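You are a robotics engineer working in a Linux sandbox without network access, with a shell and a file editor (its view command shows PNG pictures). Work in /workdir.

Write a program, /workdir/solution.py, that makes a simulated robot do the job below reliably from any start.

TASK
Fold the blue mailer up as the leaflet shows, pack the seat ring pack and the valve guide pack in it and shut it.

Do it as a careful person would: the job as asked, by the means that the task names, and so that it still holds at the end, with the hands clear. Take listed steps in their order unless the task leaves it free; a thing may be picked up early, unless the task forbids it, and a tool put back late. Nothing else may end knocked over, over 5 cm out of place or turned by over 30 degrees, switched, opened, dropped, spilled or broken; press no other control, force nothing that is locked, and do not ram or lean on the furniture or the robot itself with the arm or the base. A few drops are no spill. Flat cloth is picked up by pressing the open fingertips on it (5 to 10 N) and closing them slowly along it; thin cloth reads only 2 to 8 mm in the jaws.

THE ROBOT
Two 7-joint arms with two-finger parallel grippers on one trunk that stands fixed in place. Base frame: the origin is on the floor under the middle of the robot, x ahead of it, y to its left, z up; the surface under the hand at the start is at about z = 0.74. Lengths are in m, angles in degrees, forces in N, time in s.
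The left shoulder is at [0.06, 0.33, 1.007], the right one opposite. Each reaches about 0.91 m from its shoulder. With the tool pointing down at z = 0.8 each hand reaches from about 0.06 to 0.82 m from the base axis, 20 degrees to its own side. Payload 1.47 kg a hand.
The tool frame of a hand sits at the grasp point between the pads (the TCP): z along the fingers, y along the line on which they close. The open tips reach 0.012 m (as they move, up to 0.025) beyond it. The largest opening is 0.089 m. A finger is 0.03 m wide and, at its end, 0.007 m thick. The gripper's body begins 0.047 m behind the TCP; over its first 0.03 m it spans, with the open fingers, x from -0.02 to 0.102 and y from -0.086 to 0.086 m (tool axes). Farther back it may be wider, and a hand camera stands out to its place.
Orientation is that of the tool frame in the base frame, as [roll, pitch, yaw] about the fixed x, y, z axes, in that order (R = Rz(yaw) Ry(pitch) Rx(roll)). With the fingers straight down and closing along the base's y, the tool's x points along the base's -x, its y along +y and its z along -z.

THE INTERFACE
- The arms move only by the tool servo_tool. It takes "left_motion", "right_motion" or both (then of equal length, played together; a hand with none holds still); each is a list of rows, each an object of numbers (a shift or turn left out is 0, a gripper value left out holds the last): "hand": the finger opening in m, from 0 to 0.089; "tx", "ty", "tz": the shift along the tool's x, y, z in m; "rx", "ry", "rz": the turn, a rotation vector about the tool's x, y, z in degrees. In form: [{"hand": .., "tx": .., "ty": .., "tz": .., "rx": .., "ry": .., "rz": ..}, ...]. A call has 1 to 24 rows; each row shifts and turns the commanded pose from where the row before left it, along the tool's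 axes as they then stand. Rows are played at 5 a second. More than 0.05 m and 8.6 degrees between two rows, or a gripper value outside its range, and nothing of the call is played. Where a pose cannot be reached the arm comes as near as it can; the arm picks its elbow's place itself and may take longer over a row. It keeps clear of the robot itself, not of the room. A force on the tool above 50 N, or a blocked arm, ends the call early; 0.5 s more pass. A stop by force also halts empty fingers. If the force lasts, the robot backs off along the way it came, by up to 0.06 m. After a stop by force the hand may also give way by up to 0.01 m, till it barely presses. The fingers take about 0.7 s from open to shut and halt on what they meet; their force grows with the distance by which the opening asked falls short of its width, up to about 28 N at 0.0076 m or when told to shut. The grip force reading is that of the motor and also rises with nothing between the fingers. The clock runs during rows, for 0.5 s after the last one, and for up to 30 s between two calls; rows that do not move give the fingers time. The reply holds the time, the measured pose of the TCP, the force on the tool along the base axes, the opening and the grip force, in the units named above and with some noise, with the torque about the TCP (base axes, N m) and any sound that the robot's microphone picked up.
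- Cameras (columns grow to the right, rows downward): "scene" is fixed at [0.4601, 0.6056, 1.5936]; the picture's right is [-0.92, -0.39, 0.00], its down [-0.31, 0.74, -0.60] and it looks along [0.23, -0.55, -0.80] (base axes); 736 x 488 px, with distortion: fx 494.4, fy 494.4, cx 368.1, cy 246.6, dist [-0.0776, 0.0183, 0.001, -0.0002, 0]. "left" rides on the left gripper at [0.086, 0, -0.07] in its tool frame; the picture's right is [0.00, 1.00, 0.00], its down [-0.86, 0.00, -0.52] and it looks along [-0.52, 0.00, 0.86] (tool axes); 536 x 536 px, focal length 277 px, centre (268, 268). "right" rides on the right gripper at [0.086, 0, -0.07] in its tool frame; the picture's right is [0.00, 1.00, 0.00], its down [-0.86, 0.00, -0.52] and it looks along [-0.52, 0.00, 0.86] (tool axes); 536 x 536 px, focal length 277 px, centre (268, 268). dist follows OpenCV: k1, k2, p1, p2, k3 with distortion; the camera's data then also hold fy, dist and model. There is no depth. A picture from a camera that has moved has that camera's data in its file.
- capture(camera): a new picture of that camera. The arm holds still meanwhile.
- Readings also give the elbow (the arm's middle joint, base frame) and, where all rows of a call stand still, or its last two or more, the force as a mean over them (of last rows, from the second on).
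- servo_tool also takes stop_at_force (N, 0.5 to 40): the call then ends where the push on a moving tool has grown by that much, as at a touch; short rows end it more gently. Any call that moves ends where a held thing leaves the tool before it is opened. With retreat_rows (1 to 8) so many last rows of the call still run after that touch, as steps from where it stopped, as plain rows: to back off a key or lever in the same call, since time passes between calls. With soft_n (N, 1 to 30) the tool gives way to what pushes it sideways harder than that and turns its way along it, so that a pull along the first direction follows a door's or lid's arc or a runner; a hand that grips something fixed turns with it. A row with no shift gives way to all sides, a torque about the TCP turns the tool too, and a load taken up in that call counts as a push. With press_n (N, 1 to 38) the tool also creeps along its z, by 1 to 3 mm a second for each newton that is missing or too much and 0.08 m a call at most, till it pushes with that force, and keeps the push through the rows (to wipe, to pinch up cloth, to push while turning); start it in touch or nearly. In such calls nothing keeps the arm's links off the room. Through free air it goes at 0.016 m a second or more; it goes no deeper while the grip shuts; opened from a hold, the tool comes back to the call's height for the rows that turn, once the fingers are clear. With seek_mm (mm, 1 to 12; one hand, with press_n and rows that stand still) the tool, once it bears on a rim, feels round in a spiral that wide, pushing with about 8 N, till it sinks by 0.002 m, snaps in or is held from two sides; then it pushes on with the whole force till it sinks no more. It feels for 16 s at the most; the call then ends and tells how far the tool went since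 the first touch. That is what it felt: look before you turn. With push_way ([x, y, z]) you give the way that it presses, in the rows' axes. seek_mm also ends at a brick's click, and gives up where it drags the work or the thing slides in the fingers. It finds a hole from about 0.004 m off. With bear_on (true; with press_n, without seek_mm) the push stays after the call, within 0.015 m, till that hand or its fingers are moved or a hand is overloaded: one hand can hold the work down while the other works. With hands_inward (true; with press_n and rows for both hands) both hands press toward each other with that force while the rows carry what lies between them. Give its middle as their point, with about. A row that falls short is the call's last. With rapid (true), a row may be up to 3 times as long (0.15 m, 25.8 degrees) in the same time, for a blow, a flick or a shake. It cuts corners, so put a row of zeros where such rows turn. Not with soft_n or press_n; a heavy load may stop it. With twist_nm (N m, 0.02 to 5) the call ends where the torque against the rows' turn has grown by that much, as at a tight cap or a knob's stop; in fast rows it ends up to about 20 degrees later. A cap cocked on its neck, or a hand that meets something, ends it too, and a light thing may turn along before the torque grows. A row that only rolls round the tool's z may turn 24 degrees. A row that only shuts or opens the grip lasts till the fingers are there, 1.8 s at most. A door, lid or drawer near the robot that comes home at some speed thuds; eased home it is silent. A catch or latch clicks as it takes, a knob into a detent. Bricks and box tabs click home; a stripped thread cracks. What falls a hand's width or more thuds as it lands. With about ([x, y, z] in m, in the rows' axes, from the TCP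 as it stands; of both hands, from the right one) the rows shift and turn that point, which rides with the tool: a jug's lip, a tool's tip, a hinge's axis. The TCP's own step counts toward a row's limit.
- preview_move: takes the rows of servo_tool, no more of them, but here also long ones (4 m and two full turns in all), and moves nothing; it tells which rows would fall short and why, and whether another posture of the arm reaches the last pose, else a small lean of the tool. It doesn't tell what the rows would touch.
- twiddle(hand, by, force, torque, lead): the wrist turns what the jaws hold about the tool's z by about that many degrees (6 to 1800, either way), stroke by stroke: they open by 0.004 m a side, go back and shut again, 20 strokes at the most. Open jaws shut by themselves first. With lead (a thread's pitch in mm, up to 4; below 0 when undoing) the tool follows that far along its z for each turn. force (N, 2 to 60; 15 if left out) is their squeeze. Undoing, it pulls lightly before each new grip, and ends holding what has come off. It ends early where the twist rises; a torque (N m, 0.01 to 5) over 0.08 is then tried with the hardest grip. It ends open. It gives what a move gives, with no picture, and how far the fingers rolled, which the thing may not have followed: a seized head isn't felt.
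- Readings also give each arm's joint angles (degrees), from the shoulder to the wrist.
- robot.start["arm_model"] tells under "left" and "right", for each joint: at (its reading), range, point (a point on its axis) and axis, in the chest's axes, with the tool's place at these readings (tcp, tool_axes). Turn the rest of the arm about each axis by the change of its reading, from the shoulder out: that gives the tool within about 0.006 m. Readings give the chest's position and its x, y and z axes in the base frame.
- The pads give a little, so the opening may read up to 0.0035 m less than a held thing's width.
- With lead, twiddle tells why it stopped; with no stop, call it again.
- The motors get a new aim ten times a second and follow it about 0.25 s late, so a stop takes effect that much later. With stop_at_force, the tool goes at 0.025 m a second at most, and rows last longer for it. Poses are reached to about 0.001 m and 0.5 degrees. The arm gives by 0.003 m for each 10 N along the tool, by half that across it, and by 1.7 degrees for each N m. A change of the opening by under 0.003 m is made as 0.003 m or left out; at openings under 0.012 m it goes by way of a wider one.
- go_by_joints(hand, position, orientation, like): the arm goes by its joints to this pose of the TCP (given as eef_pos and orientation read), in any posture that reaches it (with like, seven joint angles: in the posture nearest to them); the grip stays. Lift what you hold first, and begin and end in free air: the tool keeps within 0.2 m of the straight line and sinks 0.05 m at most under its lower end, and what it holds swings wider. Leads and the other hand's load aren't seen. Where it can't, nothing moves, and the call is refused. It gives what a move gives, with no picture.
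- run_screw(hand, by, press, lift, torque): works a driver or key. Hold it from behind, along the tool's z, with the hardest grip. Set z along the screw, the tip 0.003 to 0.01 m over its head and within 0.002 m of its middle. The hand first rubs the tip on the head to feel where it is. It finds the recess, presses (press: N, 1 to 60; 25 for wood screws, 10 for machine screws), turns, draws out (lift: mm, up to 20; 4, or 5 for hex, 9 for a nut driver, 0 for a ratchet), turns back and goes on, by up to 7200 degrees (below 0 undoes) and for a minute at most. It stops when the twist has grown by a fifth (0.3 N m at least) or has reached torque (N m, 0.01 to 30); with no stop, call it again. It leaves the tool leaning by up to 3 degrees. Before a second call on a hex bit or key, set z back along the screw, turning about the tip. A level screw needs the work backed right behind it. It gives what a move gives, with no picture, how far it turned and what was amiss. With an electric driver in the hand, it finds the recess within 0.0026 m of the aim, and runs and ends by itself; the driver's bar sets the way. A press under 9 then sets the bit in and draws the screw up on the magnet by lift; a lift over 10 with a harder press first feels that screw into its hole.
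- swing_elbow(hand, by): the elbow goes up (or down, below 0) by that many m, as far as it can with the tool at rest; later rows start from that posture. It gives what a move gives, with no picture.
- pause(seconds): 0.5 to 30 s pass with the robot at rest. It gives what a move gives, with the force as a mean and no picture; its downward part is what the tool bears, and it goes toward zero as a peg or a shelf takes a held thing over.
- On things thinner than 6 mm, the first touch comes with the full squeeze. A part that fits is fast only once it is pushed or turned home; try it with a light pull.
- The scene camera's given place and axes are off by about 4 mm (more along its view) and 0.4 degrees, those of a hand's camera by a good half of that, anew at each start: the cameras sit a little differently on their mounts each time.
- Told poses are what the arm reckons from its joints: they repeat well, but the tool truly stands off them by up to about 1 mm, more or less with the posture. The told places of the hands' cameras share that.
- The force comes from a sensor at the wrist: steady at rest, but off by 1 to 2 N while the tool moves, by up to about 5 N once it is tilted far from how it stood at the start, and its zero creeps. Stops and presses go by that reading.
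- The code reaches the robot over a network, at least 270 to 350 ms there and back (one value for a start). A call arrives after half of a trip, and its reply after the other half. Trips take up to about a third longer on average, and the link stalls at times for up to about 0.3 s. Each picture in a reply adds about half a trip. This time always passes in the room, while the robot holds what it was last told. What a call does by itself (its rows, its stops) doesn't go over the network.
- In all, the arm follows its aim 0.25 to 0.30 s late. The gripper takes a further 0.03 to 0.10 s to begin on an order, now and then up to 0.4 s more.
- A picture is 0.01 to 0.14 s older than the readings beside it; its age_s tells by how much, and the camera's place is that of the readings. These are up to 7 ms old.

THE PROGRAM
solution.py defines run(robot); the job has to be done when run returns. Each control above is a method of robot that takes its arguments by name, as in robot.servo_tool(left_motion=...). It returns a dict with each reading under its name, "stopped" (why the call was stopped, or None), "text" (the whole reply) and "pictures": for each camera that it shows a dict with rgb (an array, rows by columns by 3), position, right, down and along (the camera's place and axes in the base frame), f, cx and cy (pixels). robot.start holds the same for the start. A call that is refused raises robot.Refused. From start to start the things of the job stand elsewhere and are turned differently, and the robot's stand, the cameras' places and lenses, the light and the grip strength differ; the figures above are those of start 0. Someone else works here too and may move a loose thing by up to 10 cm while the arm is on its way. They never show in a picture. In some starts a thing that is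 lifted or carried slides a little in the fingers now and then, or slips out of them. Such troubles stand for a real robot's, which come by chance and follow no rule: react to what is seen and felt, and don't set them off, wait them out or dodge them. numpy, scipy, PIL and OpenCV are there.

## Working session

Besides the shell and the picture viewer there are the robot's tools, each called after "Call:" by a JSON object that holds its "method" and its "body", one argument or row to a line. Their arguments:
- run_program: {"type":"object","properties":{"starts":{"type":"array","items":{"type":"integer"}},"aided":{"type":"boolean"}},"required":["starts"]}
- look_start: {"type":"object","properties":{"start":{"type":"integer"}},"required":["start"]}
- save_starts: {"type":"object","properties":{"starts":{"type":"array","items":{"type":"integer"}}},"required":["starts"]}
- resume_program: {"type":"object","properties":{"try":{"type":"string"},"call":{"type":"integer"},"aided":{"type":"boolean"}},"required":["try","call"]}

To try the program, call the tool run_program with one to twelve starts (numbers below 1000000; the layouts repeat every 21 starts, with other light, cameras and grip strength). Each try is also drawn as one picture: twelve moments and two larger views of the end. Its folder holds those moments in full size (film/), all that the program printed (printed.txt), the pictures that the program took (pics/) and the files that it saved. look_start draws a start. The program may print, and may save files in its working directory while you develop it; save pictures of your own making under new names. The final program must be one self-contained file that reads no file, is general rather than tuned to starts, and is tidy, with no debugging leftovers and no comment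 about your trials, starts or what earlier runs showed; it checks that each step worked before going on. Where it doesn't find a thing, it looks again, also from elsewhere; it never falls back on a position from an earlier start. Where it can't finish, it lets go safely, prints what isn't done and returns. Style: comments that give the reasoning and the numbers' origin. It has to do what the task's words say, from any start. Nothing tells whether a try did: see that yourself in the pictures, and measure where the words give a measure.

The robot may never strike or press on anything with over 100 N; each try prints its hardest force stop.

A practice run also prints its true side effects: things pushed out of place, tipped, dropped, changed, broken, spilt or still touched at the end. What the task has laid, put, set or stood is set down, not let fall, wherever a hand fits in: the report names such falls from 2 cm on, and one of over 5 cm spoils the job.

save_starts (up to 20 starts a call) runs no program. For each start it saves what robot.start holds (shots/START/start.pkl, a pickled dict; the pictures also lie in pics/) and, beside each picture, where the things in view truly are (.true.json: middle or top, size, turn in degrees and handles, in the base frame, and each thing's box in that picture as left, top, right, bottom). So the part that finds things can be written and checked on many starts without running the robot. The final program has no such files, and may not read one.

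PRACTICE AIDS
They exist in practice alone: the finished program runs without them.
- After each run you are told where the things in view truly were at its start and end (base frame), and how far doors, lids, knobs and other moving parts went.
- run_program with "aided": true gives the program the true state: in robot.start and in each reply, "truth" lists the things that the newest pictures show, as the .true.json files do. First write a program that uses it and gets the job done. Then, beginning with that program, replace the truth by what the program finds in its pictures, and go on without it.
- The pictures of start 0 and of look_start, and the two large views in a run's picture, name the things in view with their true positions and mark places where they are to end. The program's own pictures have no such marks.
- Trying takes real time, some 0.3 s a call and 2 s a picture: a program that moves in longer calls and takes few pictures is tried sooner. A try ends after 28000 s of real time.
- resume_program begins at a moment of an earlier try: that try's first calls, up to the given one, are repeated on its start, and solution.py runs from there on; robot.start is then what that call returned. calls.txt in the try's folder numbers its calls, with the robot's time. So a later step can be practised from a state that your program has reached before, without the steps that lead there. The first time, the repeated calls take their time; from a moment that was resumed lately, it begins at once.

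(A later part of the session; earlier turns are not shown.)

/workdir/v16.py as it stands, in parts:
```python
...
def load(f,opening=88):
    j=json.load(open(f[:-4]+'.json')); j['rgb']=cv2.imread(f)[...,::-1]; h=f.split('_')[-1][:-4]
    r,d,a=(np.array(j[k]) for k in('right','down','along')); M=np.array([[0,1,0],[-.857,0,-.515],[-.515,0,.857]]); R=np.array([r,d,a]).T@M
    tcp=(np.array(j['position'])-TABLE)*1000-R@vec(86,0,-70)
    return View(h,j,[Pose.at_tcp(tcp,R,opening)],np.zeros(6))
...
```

```bash
cd /workdir && sed -n 1290,1546p solution.py
```

```text
    # -------------------------------------------------------------------------- the packs

    def look_down(self, hand, point):
        """A picture from right above this point of the mailer's frame, where heights mislead least."""
        self.retire(OTHER[hand])
        self.approach({hand: [Pose(vec(point[0] - 75, point[1] * SIGN[hand], CLEAR), lean(0, 0, 180), 88)]})
        views = [self.robot.view(each) for each in (hand, OTHER[hand])]
        self.fit(views)
        return views[0]

    def put_in(self, pack):
        """Get the pack into the tray from wherever it is, also after it has slipped."""
        if self.holder:
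            self.release(self.holder, 30, 90)
        hand, nudges = 'left', 0
        for _ in range(10):
            view = self.look_down(hand, (0, 0))
            near = [point for point in map(self.place.local, patches(view, pack, self.edge))
                    if abs(point[0]) < 150 and abs(point[1]) < 200]
            if near and abs(near[0][0]) < 52 and abs(near[0][1]) < 80:
                if nudges == 4 or not self.tidy(contents(view, self.place), make_room=pack == PACKS[0]):
                    return
                nudges += 1
                continue
            spot = None if near else self.find_pack(pack, [view])
            point = near[0] if near else self.place.local(spot.origin)
            hand = 'left' if point[1] > 0 else 'right'
            if abs(point[1]) < 235:     # the hand's camera would meet the mailer
                self.pull_clear(hand, pack, point)
            else:
                self.carry_in(hand, pack, spot)
        raise Failed(f'the {pack.name} does not come to lie in the tray')

    def pull_clear(self, hand, pack, point):
        """Drag a pack out to the side. The leaning fingers touch it 6 beyond their middle."""
        seen = map(self.place.local, patches(self.look_down(hand, point), pack, self.edge))
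        point = min(seen, key=lambda each: np.linalg.norm(each - point), default=point)
        self.drag(hand, point - Y * SIGN[hand] * 5, Y * (SIGN[hand] * 290 - point[1]), lean(30, 0, 180))

    def tidy(self, points, make_room):
        """Nudge what lies in the tray if it is in the way, and tell whether it was.

        The tuck flap needs the floor up to u = -47 and the wings beyond v = 70. The first pack
        has to leave one half, and 15 more, to the second one and its fingers.
        """
        hand = 'left' if points[:, 1].mean() > 0 else 'right'
        u, v = points[:, 0], points[:, 1] * SIGN[hand]
        self.free_side = -SIGN[hand]
        excess = np.maximum(-46 - u, abs(v) - 69)
        if excess.max() > 0:
            corner = points[excess.argmax()]
            point = points[np.linalg.norm(points - corner, axis=1) < 45].mean(0)
            shift = X * 10 if corner[0] < -46 else Y * -10 * np.sign(corner[1])
            self.drag('left' if point[1] > 0 else 'right', np.clip(point, (-25, -48, 0), (15, 48, 0)), shift,
                      lean(0, 15, 0), pinned=True)
        elif make_room and v.min() < 18 and v.max() < 57:
            # The shut fingers, 14 thick, push it from its inner side.
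            finger = Pose(vec(np.clip(u.mean(), -10, 10), v.min() - 7, 11), lean(0, 12, 0))
            way = [finger.shifted(Y * -9), finger.shifted(Y * (60 - v.max()))]
            self.retire(OTHER[hand])
            self.approach({hand: [way[0].up(75), *way]})
            self.lower(hand, way[0])
            self.go({hand: way[1]}, step=3, still=1)
            self.go({hand: [way[1].shifted(Y * -5), way[1].shifted(Y * -5).up(75)]})
        else:
            return False
        return True

    def lower(self, hand, pose):
        """Go down toward this pose until the hand, or what it holds, bears on something."""
        try:
            self.go({hand: pose}, step=6, stop_at_force=4)
        except Stopped:
            pass

    def drag(self, hand, point, shift, axes, pinned=False):
        """Slide a pack under the shut fingertips; one that leans or stands on edge goes flat by it."""
        # The arm's give takes up the first 4.
        point, shift = (each * (1, SIGN[hand], 0) for each in (point, shift * (1 + 4 / np.linalg.norm(shift))))
        finger = Pose(point, axes).up(12)
        self.retire(*HANDS)
        if pinned:      # else the mailer would slide along
            self.pin(OTHER[hand])
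        self.approach({hand: [finger.up(75), finger, finger.shifted(shift)]})
        self.lower(hand, finger)
        pressed = self.at(hand).up(-3)      # about 7 N
        self.go({hand: [pressed, pressed.shifted(shift)]}, step=8, still=1)
        self.go({hand: self.at(hand).up(65)}, step=20)
        if pinned:
            self.unpin(OTHER[hand])

    def carry_in(self, hand, pack, spot):
        """One trip with the pack, gripped across its width. Where it lies afterward is for the caller to see."""
        width = pack.size[1]
        # The pack goes low over the table, rises beside the wall and is set down 18 off the
        # tray's middle: farther out the fingers would meet the wall.
        down = Pose(vec(2, 18 * SIGN[hand] * (self.free_side or SIGN[hand]), 11), lean(0, 12, 0), width - 6)
        beside = down._replace(tip=vec(-5, 150, 25), axes=turn(Z, 10) @ down.axes)
        over = [beside, beside.up(60), down.up(74)]

        def grip_and_way(spot):
            # The camera starts up to 200 degrees round from the robot's side; it turns clear of the lid.
            spin = (SIGN[hand] * (spot.yaw - self.place.yaw) - 20) % 180 + 20
            tip = self.place.local(spot.origin) * (1, SIGN[hand], 1)
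            way = [Pose(tip + (vec(-60, 255, 0) - tip) * part + Z * 25,
                        turn(Z, spin + (20 - spin) * part) @ down.axes, down.opening) for part in np.linspace(0, 1, 4)]
            return way[0].up(-18)._replace(opening=width + 30), way

        grip, way = grip_and_way(spot)
        self.retire(OTHER[hand])
        self.approach({hand: [grip.up(60), grip, *way, *over, down]})
        close = outline_pack(self.robot.view(hand), pack, self.edge)
        if not close or np.linalg.norm(close.origin - spot.origin) > 25 or abs(wrap(close.yaw - spot.yaw, 180)) > 15:
            return      # it has been moved meanwhile
        centre = self.place.local(close.origin) * (1, SIGN[hand], 1) + Z * 7
        grip = grip.turned(Z, SIGN[hand] * wrap(close.yaw - spot.yaw, 180), grip.tip)._replace(tip=centre)
        self.go({hand: [grip.up(30), grip]}, step=15)
        self.go({hand: grip._replace(opening=width + 6)})
        self.go({hand: self.at(hand).opened(down.opening)}, still=2)
        try:
            for poses in (self.at(hand).up(18), way[1:], over):
                self.require_held(hand, pack)
                self.go({hand: poses}, holding=True)
            self.lower(hand, down.up(-6))
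            if self.at(hand).tip[2] > 45:       # it has slid in the fingers and sits on a wall
                self.go({hand: over[::-1] + way[-1:]})
        except Stopped:
            pass        # what is still in the fingers is set down where the hand is
        if self.robot.width(hand) > width - 4:
            self.lower(hand, self.at(hand)._replace(tip=self.at(hand).tip * (1, 1, 0) + Z * 2))
        self.go({hand: self.at(hand).opened(max(width, self.robot.width(hand)) + 5)}, still=1)
        self.robot.take_bearing(hand)
        self.go({hand: self.at(hand).up(65)}, step=20)

    def require_held(self, hand, pack):
        """The opening may read 3.5 under a held thing's width; empty, it goes to the 6 under that were asked."""
        if self.robot.width(hand) < pack.size[1] - 4:
            raise Stopped(f'the {pack.name} is not in the fingers')

    # -------------------------------------------------------------------------- the lid

    def pin(self, hand):
        """Hold the mailer down by the top of a side wall."""
        self.approach({hand: [pinning_side(70).back(60), pinning_side(57)]})
        self.look()
        self.go({hand: pinning_side(70)})
        self.go({hand: pinning_side(54)}, step=4, still=2)

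    def unpin(self, hand):
        self.go({hand: [pinning_side(72), pinning_side(72).back(70)]})

    def hold_tuck(self, hand, farthest=0):
        """Grip the tuck flap in a posture from which the wrist can bend it to `farthest`."""
        def grip(opening):
            return gripping_tuck(self.angles['lid'], self.angles['tuck'], opening)

        bent = self.angles['tuck']
        arc = [gripping_tuck(0, angle) for angle in steps(bent, max(farthest, bent), 30)]
        self.approach({hand: [grip(26).back(70), *arc]})
        self.look()
        self.go({hand: [grip(26).back(50), grip(26)]}, step=20)
        self.go({hand: grip(0)}, still=2)
        if not 1.5 < self.robot.width(hand) < 6:
            raise Failed('the tuck flap is not in the fingers')

    def bend_tuck(self):
        """Set the tuck flap's crease, so that one finger can curl it in later."""
        self.retire('right')
        self.pin('left')
        self.hold_tuck('right', 112)
        self.overbend('tuck', 'right', lambda angle: gripping_tuck(0, angle), (self.angles['tuck'], 112, 66), 6)
        self.release('right', 22, 90)
        self.unpin('left')
        self.look({'tuck': 66})
        self.require('tuck', 55)

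    def fold_wing(self, hand):
        """Swing a wing in until it stays square to the lid, which the other hand holds by the tuck flap."""
        wing, holder = f'{hand} wing', OTHER[hand]
        behind = pushing_wing(0).shifted(X * 12)
        self.approach({hand: [behind.back(70), *map(pushing_wing, (0, 90, 155))]})
        self.hold_tuck(holder)
        self.go({hand: behind})
        self.overbend(wing, hand, pushing_wing, (0, 153, 70), 8)
        self.go({hand: pushing_wing(70).back(70)})
        self.release(holder, 22, 90)
        self.look({wing: 89})
        self.require(wing, 82)

    def close_lid(self):
        """Bring the lid down with one finger while the other curls the tuck flap into the tray."""
        hand = 'left' if self.place.y > 0 else 'right'
        self.retire(hand)
        self.pin(OTHER[hand])
        # At 52 the flap's end is still above the front wall; curled to 118 it passes 12 inside of it.
        first = min(self.angles['lid'], 52) - 8
        sweep = [astride_lid(lid, -10 * lid / 52, 22 + 8 * lid / 52, 88) for lid in steps(first, 52, 4.5)]
        curl = [astride_lid(52 + 3 * part, -10 + 30 * part, 30 + 3 * part, tuck=66 + 52 * part)
                for part in np.linspace(0, 1, 12)]
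        enter = [astride_lid(lid, 20 + 0.7 * (lid - 55), 33, tuck=118) for lid in steps(55, 68, 2.6)[1:]]
        # The finger may leave the springy flap once the lid is at 76, with the flap's end 20 below the rim.
        deeper = [astride_lid(68 + 8 * part, 29 - 14 * part, 33, enter[-1].opening) for part in (0.25, 0.5, 0.75, 1)]
        self.approach({hand: [sweep[0].up(70), sweep[0], sweep[-1], enter[-1]]})
        self.go({hand: sweep[0]}, step=20)
        self.go({hand: sweep}, step=10)
        self.go({hand: curl[0]}, step=6)
        self.go({hand: curl[1:]}, still=1)
        self.go({hand: enter + deeper}, still=1)
        self.go({hand: [astride_lid(76, 8, 32, 52), astride_lid(76, 0, 28, 64)]}, step=8)
        self.go({hand: [astride_lid(lid, 0, 33 - 0.6 * (lid - 68), 64) for lid in (79, 82, 85, 88)]}, still=1)
        home = astride_lid(91, 0, 20, 64).up(-3)
        self.go({hand: home}, step=2, still=2)
        self.go({hand: home.up(20)}, step=4)
        self.go({hand: home.up(100)})
        self.unpin(OTHER[hand])
        self.angles['tuck'] = 90    # only a flap that is inside the front wall keeps the lid down
        self.look({'lid': 90})
        self.require('lid', 87)

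    # -------------------------------------------------------------------------- all of it

    def plan(self):
        """The steps in the leaflet's order: what each achieves, and how."""
        yield 'finding the mailer', self.survey
        yield 'sliding it to the edge', self.calibrate
        # The arm farther from the mailer has room at the edge. Its side, with the nearer pack,
        # is folded first; then the mailer can move to the middle.
        first, second = ('right', 'left') if self.lane() >= 0 else HANDS
        yield 'lifting the lid', self.lift_back, first
        yield 'the front wall', self.fold_front, first
        yield 'the back wall', self.fold_back, first
        for hand in (second, first):
            for wall in ('back', 'front'):
                yield f'the {hand} {wall} ear', self.fold_ear, hand, wall
        for hand in (first, second):
            yield f'the {hand} side wall', self.fold_side, hand
        for pack in PACKS:
            yield f'packing the {pack.name}', self.put_in, pack
        yield 'bending the tuck flap', self.bend_tuck
        for hand in HANDS:
            yield f'the {hand} wing', self.fold_wing, hand
        yield 'shutting the lid', self.close_lid


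def run(robot):
    job = Job(robot)
    for what, *step in job.plan():
        try:
            job.attempt(*step)
        except Failed as failure:
            print(f'Not done, from {what} on: {failure}.')
            break
    try:
        job.clear_hands()
    except Failed as failure:
        print(f'The hands are not clear: {failure}.')
```

```bash
cd /workdir && cat > /tmp/chk53.py <<'E'
import glob,os,re,json
import numpy as np
from PIL import Image, ImageDraw
for d in sorted(glob.glob('runs/053*')):
    calls=[l.split() for l in open(d+'/calls.txt')]
    p=[int(c[0]) for c in calls if c[3]=='pause']
    pics=sorted(os.path.basename(f) for f in glob.glob(d+'/pics/*.png'))
    print(d,len(calls),'pause gaps',np.diff(p).tolist(), 'npics',len(pics))
    print('   ',[x[:-4] for x in pics[-46:]])
E
python3 /tmp/chk53.py
```

```text
runs/053_start122 455 pause gaps [18, 24, 13, 25, 13, 192, 21, 21] npics 105
    ['261_left', '262_right', '271_left', '272_right', '280_left', '281_right', '300_left', '301_right', '311_left', '312_right', '317_left', '318_right', '324_left', '340_left', '341_right', '352_left', '353_right', '358_left', '359_right', '364_left', '365_right', '370_right', '386_right', '387_left', '391_left', '392_right', '408_right', '409_left', '413_left', '414_right', '419_left', '420_right', '430_left', '431_right', '440_left', '441_right', '452_left', '453_right', '462_left', '463_right', '474_left', '475_right', '482_left', '483_right', '500_left', '501_right']
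runs/053_start123 437 pause gaps [18, 24, 13, 25, 13, 186, 21, 21] npics 100
    ['227_right', '247_left', '248_right', '258_left', '259_right', '266_left', '267_right', '287_left', '288_right', '298_left', '299_right', '304_left', '305_right', '310_left', '321_left', '322_right', '326_left', '342_left', '343_right', '355_left', '356_right', '360_left', '361_right', '366_left', '367_right', '372_right', '388_right', '389_left', '394_left', '395_right', '400_left', '401_right', '410_left', '411_right', '421_left', '422_right', '432_left', '433_right', '443_left', '444_right', '454_left', '455_right', '463_left', '464_right', '480_left', '481_right']
runs/053_start124 422 pause gaps [18, 24, 13, 25, 13, 171, 21, 21] npics 97
    ['217_left', '218_right', '227_left', '228_right', '248_left', '249_right', '259_left', '260_right', '267_left', '268_right', '288_left', '289_right', '298_left', '299_right', '305_left', '306_right', '311_left', '327_left', '328_right', '340_left', '341_right', '345_left', '346_right', '351_left', '352_right', '358_right', '373_right', '374_left', '379_left', '380_right', '385_left', '386_right', '395_left', '396_right', '406_left', '407_right', '417_left', '418_right', '428_left', '429_right', '439_left', '441_right', '448_left', '449_right', '466_left', '467_right']
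runs/053_start125 446 pause gaps [18, 24, 13, 25, 13, 194, 21, 21] npics 102
    ['246_right', '256_left', '257_right', '264_left', '265_right', '285_left', '286_right', '295_left', '296_right', '302_left', '303_right', '308_left', '324_left', '325_right', '337_left', '338_right', '342_left', '343_right', '348_left', '349_right', '355_right', '366_right', '367_left', '372_left', '373_right', '379_right', '394_right', '395_left', '400_left', '401_right', '406_left', '407_right', '416_left', '417_right', '427_left', '428_right', '438_left', '439_right', '449_left', '450_right', '460_left', '461_right', '469_left', '470_right', '487_left', '488_right']
runs/053_start126 423 pause gaps [18, 24, 13, 25, 13, 171, 21, 21] npics 97
    ['217_left', '218_right', '226_left', '227_right', '247_left', '248_right', '258_left', '259_right', '266_left', '267_right', '287_left', '288_right', '298_left', '299_right', '304_left', '305_right', '310_left', '326_left', '327_right', '339_left', '340_right', '344_left', '345_right', '351_left', '352_right', '357_right', '373_right', '374_left', '378_left', '379_right', '384_left', '385_right', '395_left', '396_right', '405_left', '406_right', '417_left', '418_right', '427_left', '428_right', '439_left', '440_right', '447_left', '448_right', '466_left', '467_right']
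runs/053_start127 521 pause gaps [18, 24, 13, 25, 13, 255, 21, 21] npics 119
    ['344_right', '356_left', '357_right', '361_left', '362_right', '367_left', '368_right', '373_right', '387_right', '388_left', '392_right', '393_left', '405_right', '406_left', '411_left', '412_right', '417_right', '431_right', '432_left', '436_right', '437_left', '449_right', '450_left', '455_left', '456_right', '461_right', '477_right', '478_left', '482_left', '483_right', '488_left', '489_right', '499_left', '500_right', '509_left', '510_right', '521_left', '522_right', '531_left', '532_right', '542_left', '543_right', '551_left', '552_right', '568_left', '569_right']
runs/053_start129 449 pause gaps [18, 24, 13, 25, 13, 192, 21, 21] npics 103
    ['253_left', '254_right', '263_left', '264_right', '272_left', '273_right', '292_left', '293_right', '303_left', '304_right', '309_left', '310_right', '316_left', '332_left', '333_right', '344_left', '345_right', '350_left', '351_right', '356_left', '357_right', '362_right', '378_right', '379_left', '383_left', '384_right', '400_right', '401_left', '405_left', '406_right', '411_left', '412_right', '422_left', '423_right', '432_left', '433_right', '444_left', '445_right', '454_left', '455_right', '466_left', '467_right', '474_left', '475_right', '492_left', '493_right']
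runs/053_start131 423 pause gaps [18, 24, 13, 25, 13, 171, 21, 21] npics 97
    ['216_left', '217_right', '226_left', '227_right', '247_left', '248_right', '258_left', '259_right', '266_left', '267_right', '287_left', '288_right', '297_left', '298_right', '304_left', '305_right', '310_left', '326_left', '327_right', '339_left', '340_right', '344_left', '345_right', '350_left', '351_right', '357_right', '373_right', '374_left', '378_left', '379_right', '384_left', '385_right', '395_left', '396_right', '405_left', '406_right', '417_left', '418_right', '427_left', '428_right', '439_left', '440_right', '447_left', '448_right', '466_left', '467_right']
runs/053_start132 456 pause gaps [18, 24, 13, 25, 13, 192, 21, 21] npics 105
    ['261_left', '262_right', '272_left', '273_right', '280_left', '281_right', '301_left', '302_right', '311_left', '312_right', '318_left', '319_right', '324_left', '340_left', '341_right', '353_left', '354_right', '358_left', '359_right', '364_left', '365_right', '370_right', '386_right', '387_left', '391_left', '392_right', '408_right', '409_left', '413_left', '414_right', '420_left', '421_right', '430_left', '431_right', '441_left', '442_right', '452_left', '453_right', '463_left', '464_right', '474_left', '475_right', '483_left', '484_right', '500_left', '501_right']
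```

```bash
cd /workdir && cat > /tmp/tile53.py <<'E'
import glob,os,json
import numpy as np
from PIL import Image, ImageDraw
rows=[]
for d in sorted(glob.glob('runs/053*')):
    sel=[]
    for f in sorted(glob.glob(d+'/pics/*.json')):
        n=int(os.path.basename(f)[:3])
        if n<290 or 'scene' in f: continue
        j=json.load(open(f))
        al=np.array(j['along']); 
        sel.append((n,f[:-5]+'.png',al,j['position']))
    rows.append((d,sel))
    print(d,[(n,os.path.basename(f)[4],np.round(al,2).tolist()) for n,f,al,p in sel if al[2]<-0.8][:3])
import pickle; pickle.dump(rows,open('/tmp/rows.pkl','wb'))
E
python3 /tmp/tile53.py; cat runs/053_start127/pics/356_left.json | head -40
```

```text
runs/053_start122 [(301, 'r', [-0.2, 0.2, -0.96]), (311, 'l', [-0.52, -0.0, -0.86]), (317, 'l', [-0.52, 0.0, -0.86])]
runs/053_start123 [(298, 'l', [-0.52, -0.0, -0.86]), (304, 'l', [-0.51, 0.0, -0.86]), (305, 'r', [-0.52, 0.0, -0.86])]
runs/053_start124 [(298, 'l', [-0.51, -0.0, -0.86]), (305, 'l', [-0.51, 0.0, -0.86]), (306, 'r', [-0.52, -0.0, -0.86])]
runs/053_start125 [(295, 'l', [-0.52, -0.0, -0.85]), (302, 'l', [-0.52, -0.0, -0.86]), (303, 'r', [-0.52, 0.0, -0.86])]
runs/053_start126 [(298, 'l', [-0.52, -0.01, -0.86]), (304, 'l', [-0.51, 0.0, -0.86]), (305, 'r', [-0.52, -0.0, -0.86])]
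runs/053_start127 [(304, 'l', [-0.19, -0.2, -0.96]), (314, 'l', [-0.51, 0.0, -0.86]), (321, 'l', [-0.52, -0.0, -0.86])]
runs/053_start129 [(292, 'l', [-0.2, -0.2, -0.96]), (303, 'l', [-0.52, 0.0, -0.86]), (309, 'l', [-0.52, -0.0, -0.86])]
runs/053_start131 [(297, 'l', [-0.51, 0.0, -0.86]), (304, 'l', [-0.52, 0.0, -0.85]), (305, 'r', [-0.52, 0.0, -0.86])]
runs/053_start132 [(301, 'l', [-0.19, -0.2, -0.96]), (311, 'l', [-0.52, -0.0, -0.86]), (318, 'l', [-0.52, 0.0, -0.86])]
{"position": [0.5619, 0.0346, 1.0861], "right": [-0.0032, -1.0, -0.0043], "down": [-0.8557, 0.0004, 0.5174], "along": [-0.5174, 0.0054, -0.8557], "f": 277.4, "cx": 268.0, "cy": 268.0, "age_s": 0.041}
```

```bash
cd /workdir && cat > /tmp/tile53b.py <<'E'
import pickle,os,sys,json
import numpy as np
from PIL import Image, ImageDraw
rows=pickle.load(open('/tmp/rows.pkl','rb'))
out=[]
for d,sel in rows:
    calls=[l.split() for l in open(d+'/calls.txt')]
    # look_down pictures: camera high and looking along (-0.52, 0, -0.86) or the like, first of the pair
    s=[(n,f,al,p) for n,f,al,p in sel]
    print(d,[(n,os.path.basename(f)[4],np.round(p,2).tolist(),np.round(al,1).tolist()) for n,f,al,p in s if 0][:1])
    out.append((d,s))
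d,s=out[5]
for n,f,al,p in s: print(n,os.path.basename(f),np.round(p,3),np.round(al,2))
E
python3 /tmp/tile53b.py
```

```text
runs/053_start122 []
runs/053_start123 []
runs/053_start124 []
runs/053_start125 []
runs/053_start126 []
runs/053_start127 []
runs/053_start129 []
runs/053_start131 []
runs/053_start132 []
304 304_left.png [0.574 0.154 0.975] [-0.19 -0.2  -0.96]
305 305_right.png [ 0.495 -0.119  0.812] [ 0.02  0.87 -0.49]
314 314_left.png [0.558 0.037 1.086] [-0.51  0.   -0.86]
315 315_right.png [ 0.489 -0.347  1.067] [-0.18  0.75 -0.64]
321 321_left.png [0.645 0.28  1.072] [-0.52 -0.   -0.86]
322 322_right.png [ 0.645 -0.28   1.073] [-0.52 -0.   -0.86]
327 327_left.png [0.692 0.357 0.875] [-0.61  0.29 -0.73]
343 343_left.png [0.56  0.037 1.086] [-0.51 -0.01 -0.86]
344 344_right.png [ 0.488 -0.348  1.066] [-0.18  0.75 -0.64]
356 356_left.png [0.562 0.035 1.086] [-0.52  0.01 -0.86]
357 357_right.png [ 0.488 -0.348  1.066] [-0.18  0.75 -0.64]
361 361_left.png [0.562 0.035 1.086] [-0.52  0.   -0.86]
362 362_right.png [ 0.488 -0.348  1.066] [-0.18  0.75 -0.64]
367 367_left.png [0.645 0.28  1.07 ] [-0.52 -0.   -0.86]
368 368_right.png [ 0.644 -0.28   1.073] [-0.51  0.   -0.86]
373 373_right.png [ 0.538 -0.146  0.874] [ 0.48 -0.49 -0.73]
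387 387_right.png [0.561 0.034 1.088] [-0.52  0.01 -0.85]
388 388_left.png [0.489 0.348 1.065] [-0.18 -0.75 -0.64]
392 392_right.png [ 0.544 -0.145  1.087] [-0.52  0.   -0.86]
393 393_left.png [0.489 0.348 1.065] [-0.18 -0.75 -0.64]
405 405_right.png [0.562 0.035 1.088] [-0.52 -0.   -0.85]
406 406_left.png [0.489 0.348 1.065] [-0.18 -0.75 -0.64]
411 411_left.png [0.646 0.28  1.07 ] [-0.52  0.   -0.85]
412 412_right.png [ 0.645 -0.28   1.073] [-0.52  0.   -0.86]
417 417_right.png [ 0.634 -0.266  0.873] [-0.67  0.14 -0.73]
431 431_right.png [0.561 0.035 1.088] [-0.51  0.   -0.86]
432 432_left.png [0.489 0.348 1.065] [-0.18 -0.75 -0.64]
436 436_right.png [ 0.557 -0.098  1.088] [-0.51 -0.   -0.86]
437 437_left.png [0.489 0.348 1.065] [-0.18 -0.75 -0.64]
449 449_right.png [0.561 0.036 1.086] [-0.52 -0.   -0.85]
450 450_left.png [0.489 0.348 1.065] [-0.18 -0.75 -0.64]
455 455_left.png [0.645 0.28  1.071] [-0.52  0.   -0.86]
456 456_right.png [ 0.645 -0.28   1.073] [-0.52  0.   -0.86]
461 461_right.png [ 0.643 -0.287  0.873] [-0.67  0.11 -0.73]
477 477_right.png [0.56  0.038 1.088] [-0.52 -0.01 -0.86]
478 478_left.png [0.489 0.348 1.065] [-0.17 -0.75 -0.64]
482 482_left.png [0.641 0.226 0.918] [-0.52 -0.57 -0.63]
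483 483_right.png [ 0.489 -0.348  1.066] [-0.18  0.75 -0.64]
488 488_left.png [0.642 0.187 0.864] [-0.51 -0.58 -0.64]
489 489_right.png [ 0.605 -0.192  0.923] [0.   0.99 0.1 ]
499 499_left.png [0.641 0.234 0.928] [-0.51 -0.57 -0.64]
500 500_right.png [ 0.578 -0.21   0.914] [-0.09  0.99  0.04]
509 509_left.png [0.722 0.288 0.932] [-0.52 -0.78 -0.36]
510 510_right.png [ 0.586 -0.192  0.911] [-0.09  0.99  0.04]
521 521_left.png [0.643 0.278 0.955] [-0.39 -0.78 -0.49]
522 522_right.png [ 0.577 -0.208  0.913] [-0.1   0.99  0.04]
531 531_left.png [0.588 0.264 0.909] [-0.1  -0.99  0.04]
532 532_right.png [ 0.721 -0.217  0.934] [-0.51  0.78 -0.36]
542 542_left.png [0.58  0.28  0.911] [-0.11 -0.99  0.05]
543 543_right.png [ 0.643 -0.208  0.957] [-0.38  0.78 -0.49]
551 551_left.png [0.489 0.348 1.065] [-0.17 -0.75 -0.64]
552 552_right.png [ 0.646 -0.155  0.92 ] [-0.52  0.57 -0.64]
568 568_left.png [0.494 0.134 0.987] [-0.   -0.52 -0.85]
569 569_right.png [ 0.645 -0.161  0.929] [-0.51  0.57 -0.64]
```

```bash
cd /workdir && cat > /tmp/tile53c.py <<'E'
import pickle,os
import numpy as np
from PIL import Image, ImageDraw
rows=pickle.load(open('/tmp/rows.pkl','rb'))
def sheet(rows,name):
    S=250
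    items=[]
    for d,sel in rows:
        s=[(n,f) for n,f,al,p in sel if p[2]>1.08 and al[2]<-0.84 and abs(p[1])<0.22]
        s.append((sel[-2][0],sel[-2][1]))
        items.append((d,s))
    W=max(len(s) for d,s in items)
    im=Image.new('RGB',(W*S,len(items)*S))
    dr=ImageDraw.Draw(im)
    for r,(d,s) in enumerate(items):
        for c,(n,f) in enumerate(s):
            a=Image.open(f).convert('RGB')
            if c<len(s)-1: a=a.crop((118,20,418,320))
            im.paste(a.resize((S,S)),(c*S,r*S))
            dr.text((c*S+3,r*S+3),f'{d[-3:]} {n}',fill=(255,0,0))
    im.save(name); print(im.size)
sheet([rows[i] for i in (0,1,2,3,4)],'pics/a.png')
sheet([rows[i] for i in (5,6,7,8)],'pics/b.png')
E
python3 /tmp/tile53c.py
```

```text
(1750, 1250)
(3000, 1000)
```

View /workdir/pics/a.png

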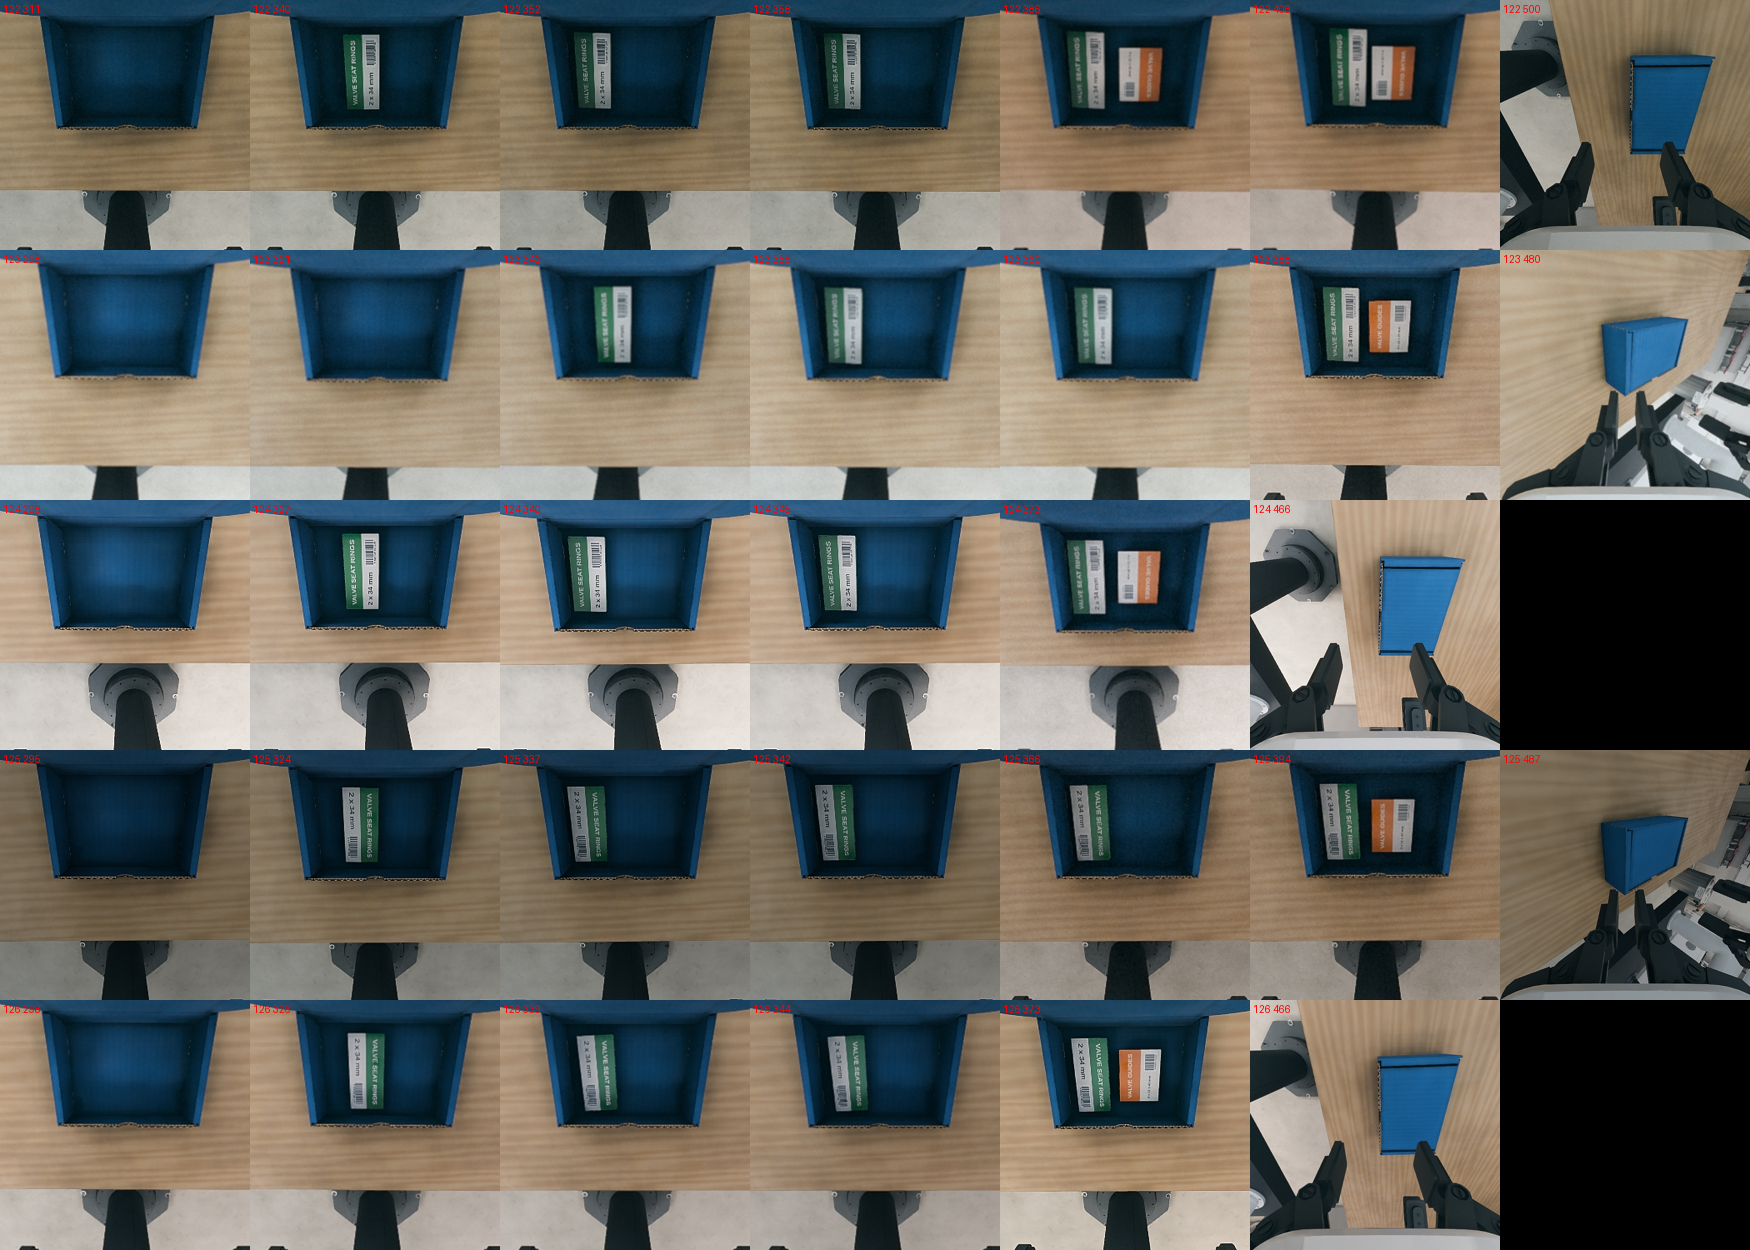

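View /workdir/pics/b.png

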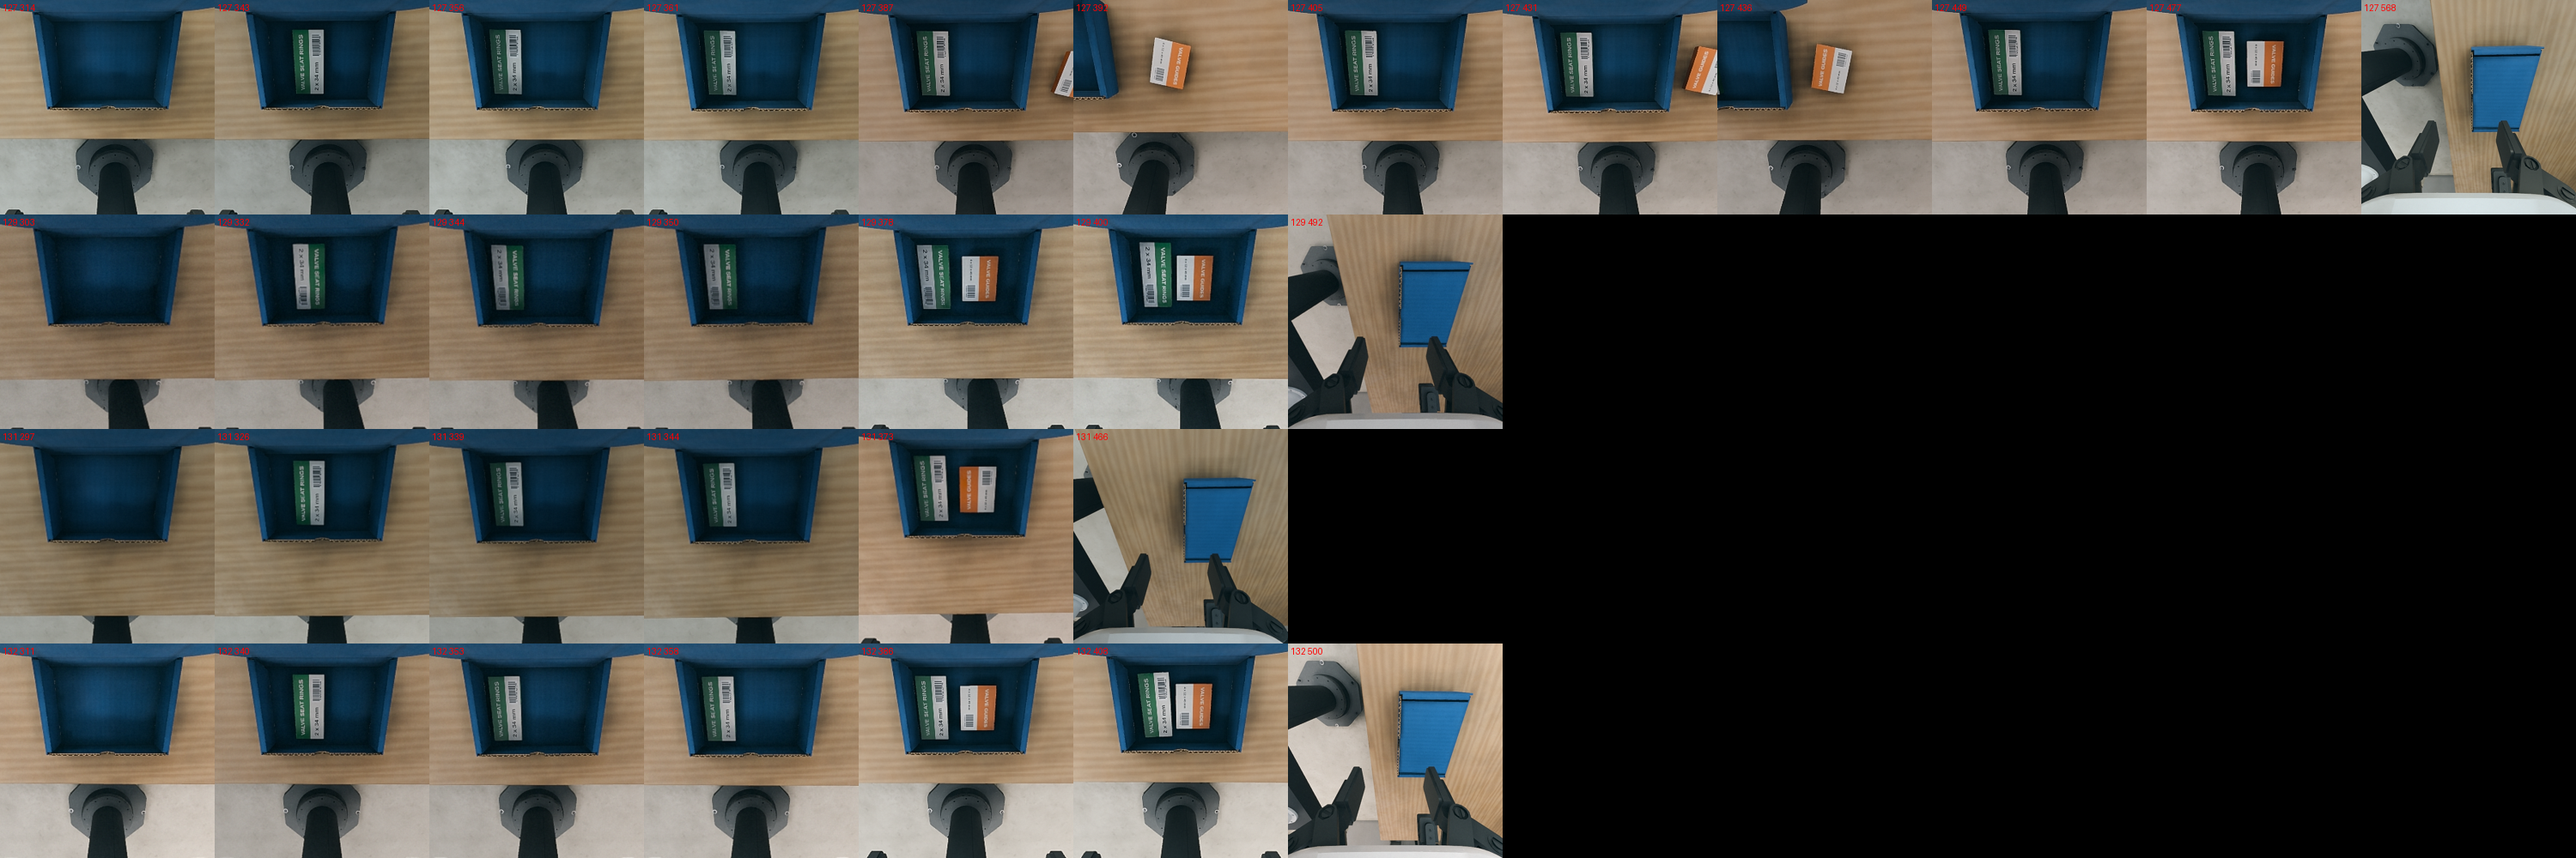

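```bash
cd /workdir && echo 123; sed -n 272,318p runs/053_start123/calls.txt | tr '\n' ';'; echo; echo 125; sed -n 310,360p runs/053_start125/calls.txt | tr '\n' ';'; echo; echo 124; sed -n 272,300p runs/053_start124/calls.txt | tr '\n' ';'
python3 - <<'E'
from PIL import Image, ImageDraw
L=[('123',['304_left','310_left','321_left','326_left']),('125',['349_right','355_right','373_right','379_right']),('127',['373_right','392_right','417_right','436_right'])]
S=450
im=Image.new('RGB',(4*S,3*S)); dr=ImageDraw.Draw(im)
for r,(s,fs) in enumerate(L):
    for c,f in enumerate(fs):
        im.paste(Image.open(f'runs/053_start{s}/pics/{f}.png').convert('RGB').resize((S,S)),(c*S,r*S)); dr.text((c*S+3,r*S+3),s+' '+f,fill=(255,0,0))
im.save('pics/c.png')
E
```

```text
123
272 636.1 s servo_tool;273 638.4 s go_by_joints;274 640.4 s go_by_joints;275 642.1 s servo_tool;276 642.4 s capture;277 643.0 s capture;278 645.6 s go_by_joints;279 647.8 s go_by_joints;280 649.7 s servo_tool;281 650.1 s capture;282 652.4 s servo_tool;283 654.0 s servo_tool;284 655.7 s servo_tool;285 656.9 s servo_tool;286 662.0 s servo_tool;287 665.3 s servo_tool;288 669.8 s servo_tool;289 671.2 s servo_tool;290 672.8 s servo_tool;291 674.5 s servo_tool;292 676.2 s servo_tool;293 681.2 s go_by_joints;294 683.3 s go_by_joints;295 685.0 s servo_tool;296 685.4 s capture;297 686.0 s capture;298 689.2 s go_by_joints;299 695.1 s go_by_joints;300 696.9 s servo_tool;301 700.8 s servo_tool;302 703.9 s servo_tool;303 706.0 s servo_tool;304 708.5 s servo_tool;305 714.4 s go_by_joints;306 716.5 s go_by_joints;307 718.2 s servo_tool;308 718.5 s capture;309 719.1 s capture;310 721.5 s go_by_joints;311 723.5 s go_by_joints;312 724.8 s servo_tool;313 725.2 s capture;314 725.8 s capture;315 728.5 s go_by_joints;316 730.9 s go_by_joints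;317 733.2 s go_by_joints;318 734.3 s servo_tool;
125
310 681.7 s capture;311 684.5 s servo_tool;312 686.1 s servo_tool;313 687.7 s servo_tool;314 688.7 s servo_tool;315 690.1 s servo_tool;316 691.8 s servo_tool;317 693.4 s servo_tool;318 696.7 s go_by_joints;319 698.5 s go_by_joints;320 700.0 s servo_tool;321 700.3 s capture;322 700.7 s capture;323 703.0 s go_by_joints;324 705.2 s go_by_joints;325 707.4 s go_by_joints;326 708.5 s servo_tool;327 708.8 s capture;328 709.3 s capture;329 711.9 s go_by_joints;330 714.1 s go_by_joints;331 717.3 s go_by_joints;332 719.1 s servo_tool;333 719.4 s capture;334 721.5 s servo_tool;335 723.1 s servo_tool;336 724.7 s servo_tool;337 725.8 s servo_tool;338 729.7 s servo_tool;339 732.7 s servo_tool;340 737.0 s servo_tool;341 738.2 s servo_tool;342 739.6 s servo_tool;343 741.3 s servo_tool;344 742.9 s servo_tool;345 747.9 s go_by_joints;346 750.4 s go_by_joints;347 752.7 s servo_tool;348 753.0 s capture;349 753.5 s capture;350 755.8 s go_by_joints;351 758.4 s go_by_joints;352 760.0 s servo_tool;353 760.3 s capture;354 760.8 s capture;355 762.6 s servo_tool;356 764.6 s servo_tool;357 766.6 s go_by_joints;358 768.2 s servo_tool;359 768.5 s capture;360 768.9 s capture;
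124
272 637.0 s servo_tool;273 641.4 s servo_tool;274 642.7 s servo_tool;275 644.2 s servo_tool;276 646.0 s servo_tool;277 647.6 s servo_tool;278 652.8 s go_by_joints;279 654.6 s go_by_joints;280 656.2 s servo_tool;281 656.6 s capture;282 657.1 s capture;283 660.1 s go_by_joints;284 666.2 s go_by_joints;285 667.9 s servo_tool;286 671.7 s servo_tool;287 674.8 s servo_tool;288 676.5 s servo_tool;289 678.3 s servo_tool;290 683.5 s go_by_joints;291 685.3 s go_by_joints;292 686.9 s servo_tool;293 687.3 s capture;294 687.8 s capture;295 690.1 s go_by_joints;296 692.0 s go_by_joints;297 693.1 s servo_tool;298 693.4 s capture;299 694.0 s capture;300 696.5 s go_by_joints;
```

View /workdir/pics/c.png

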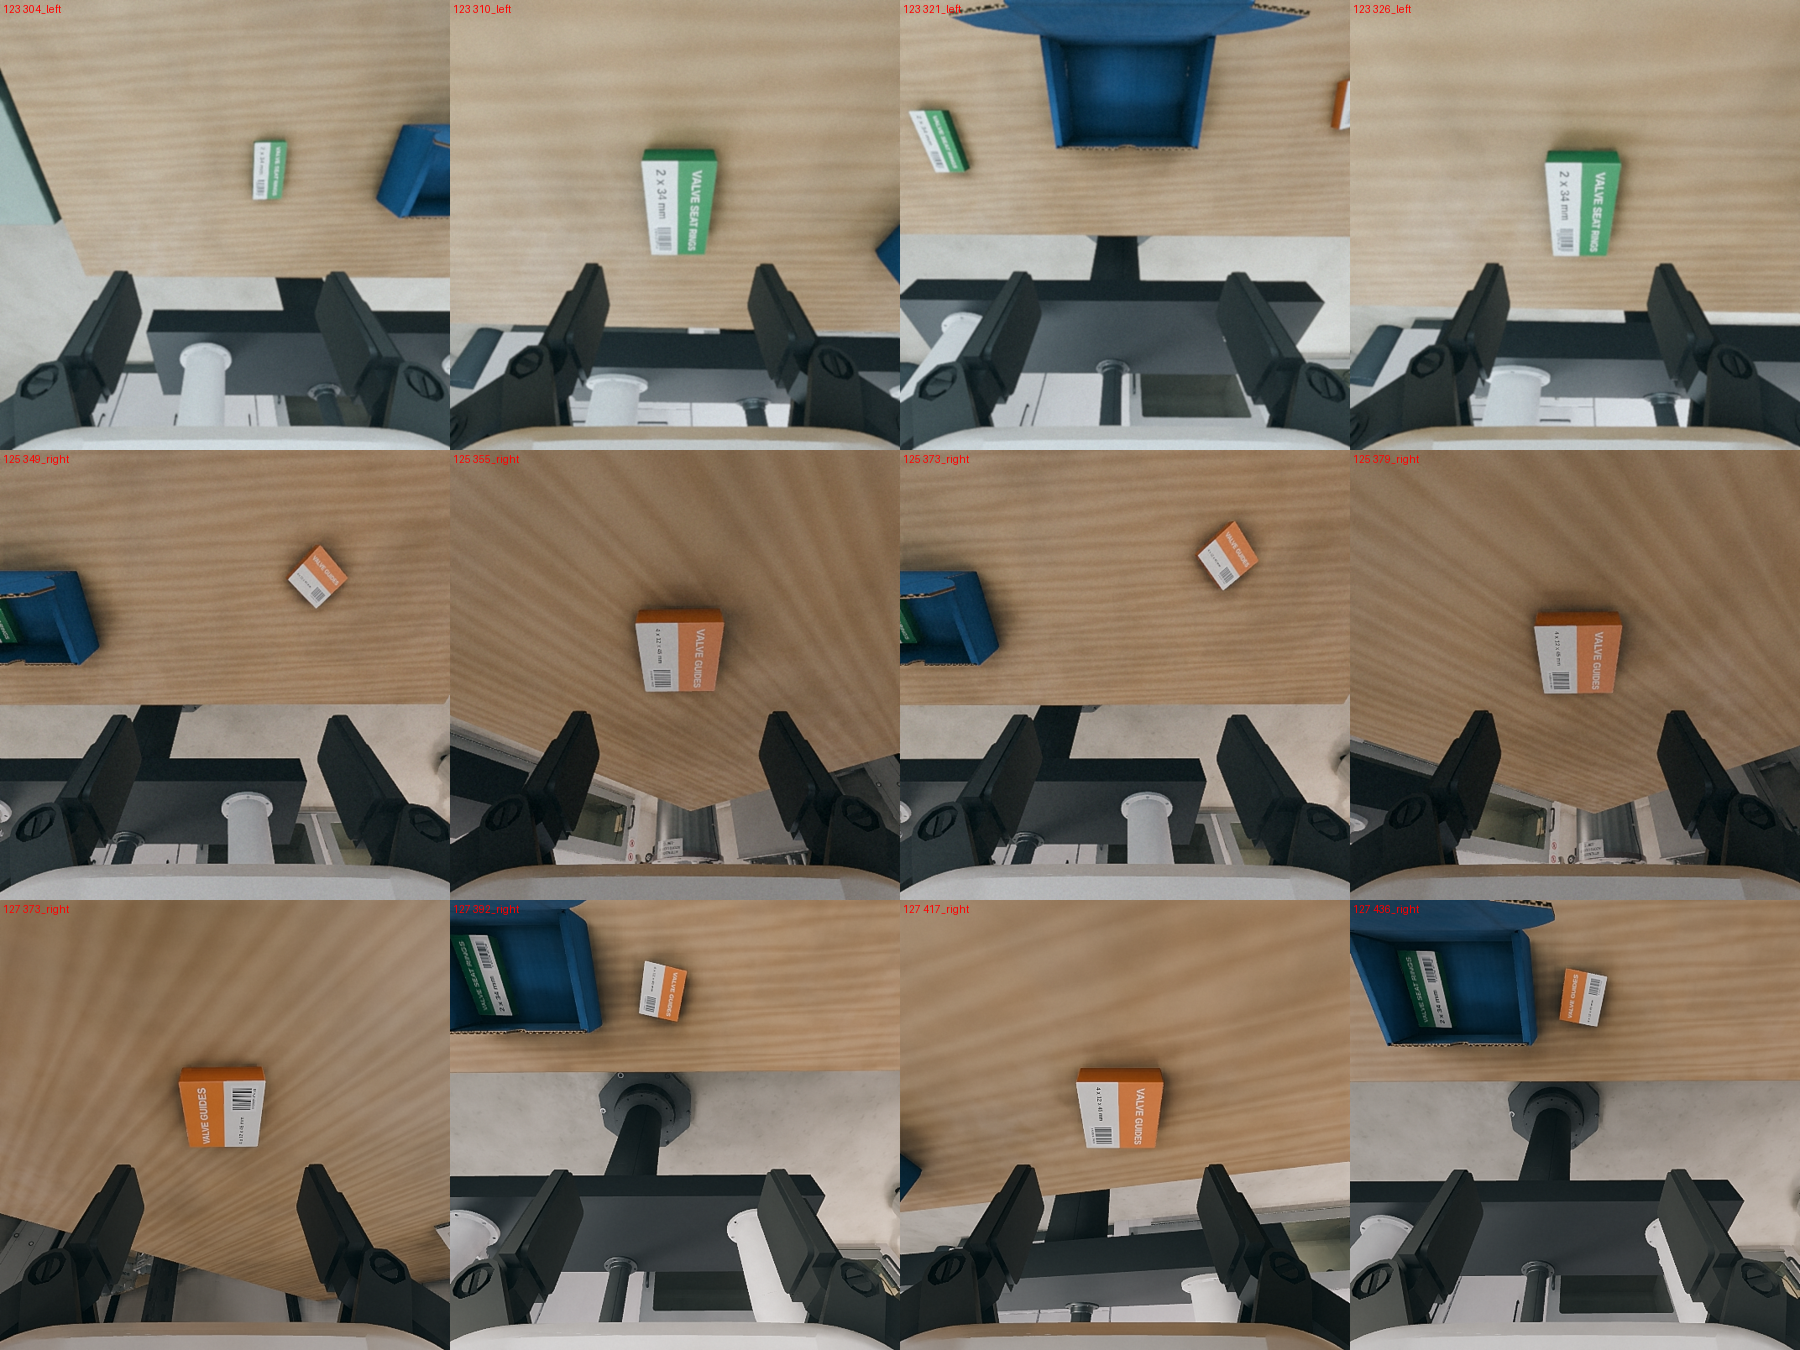

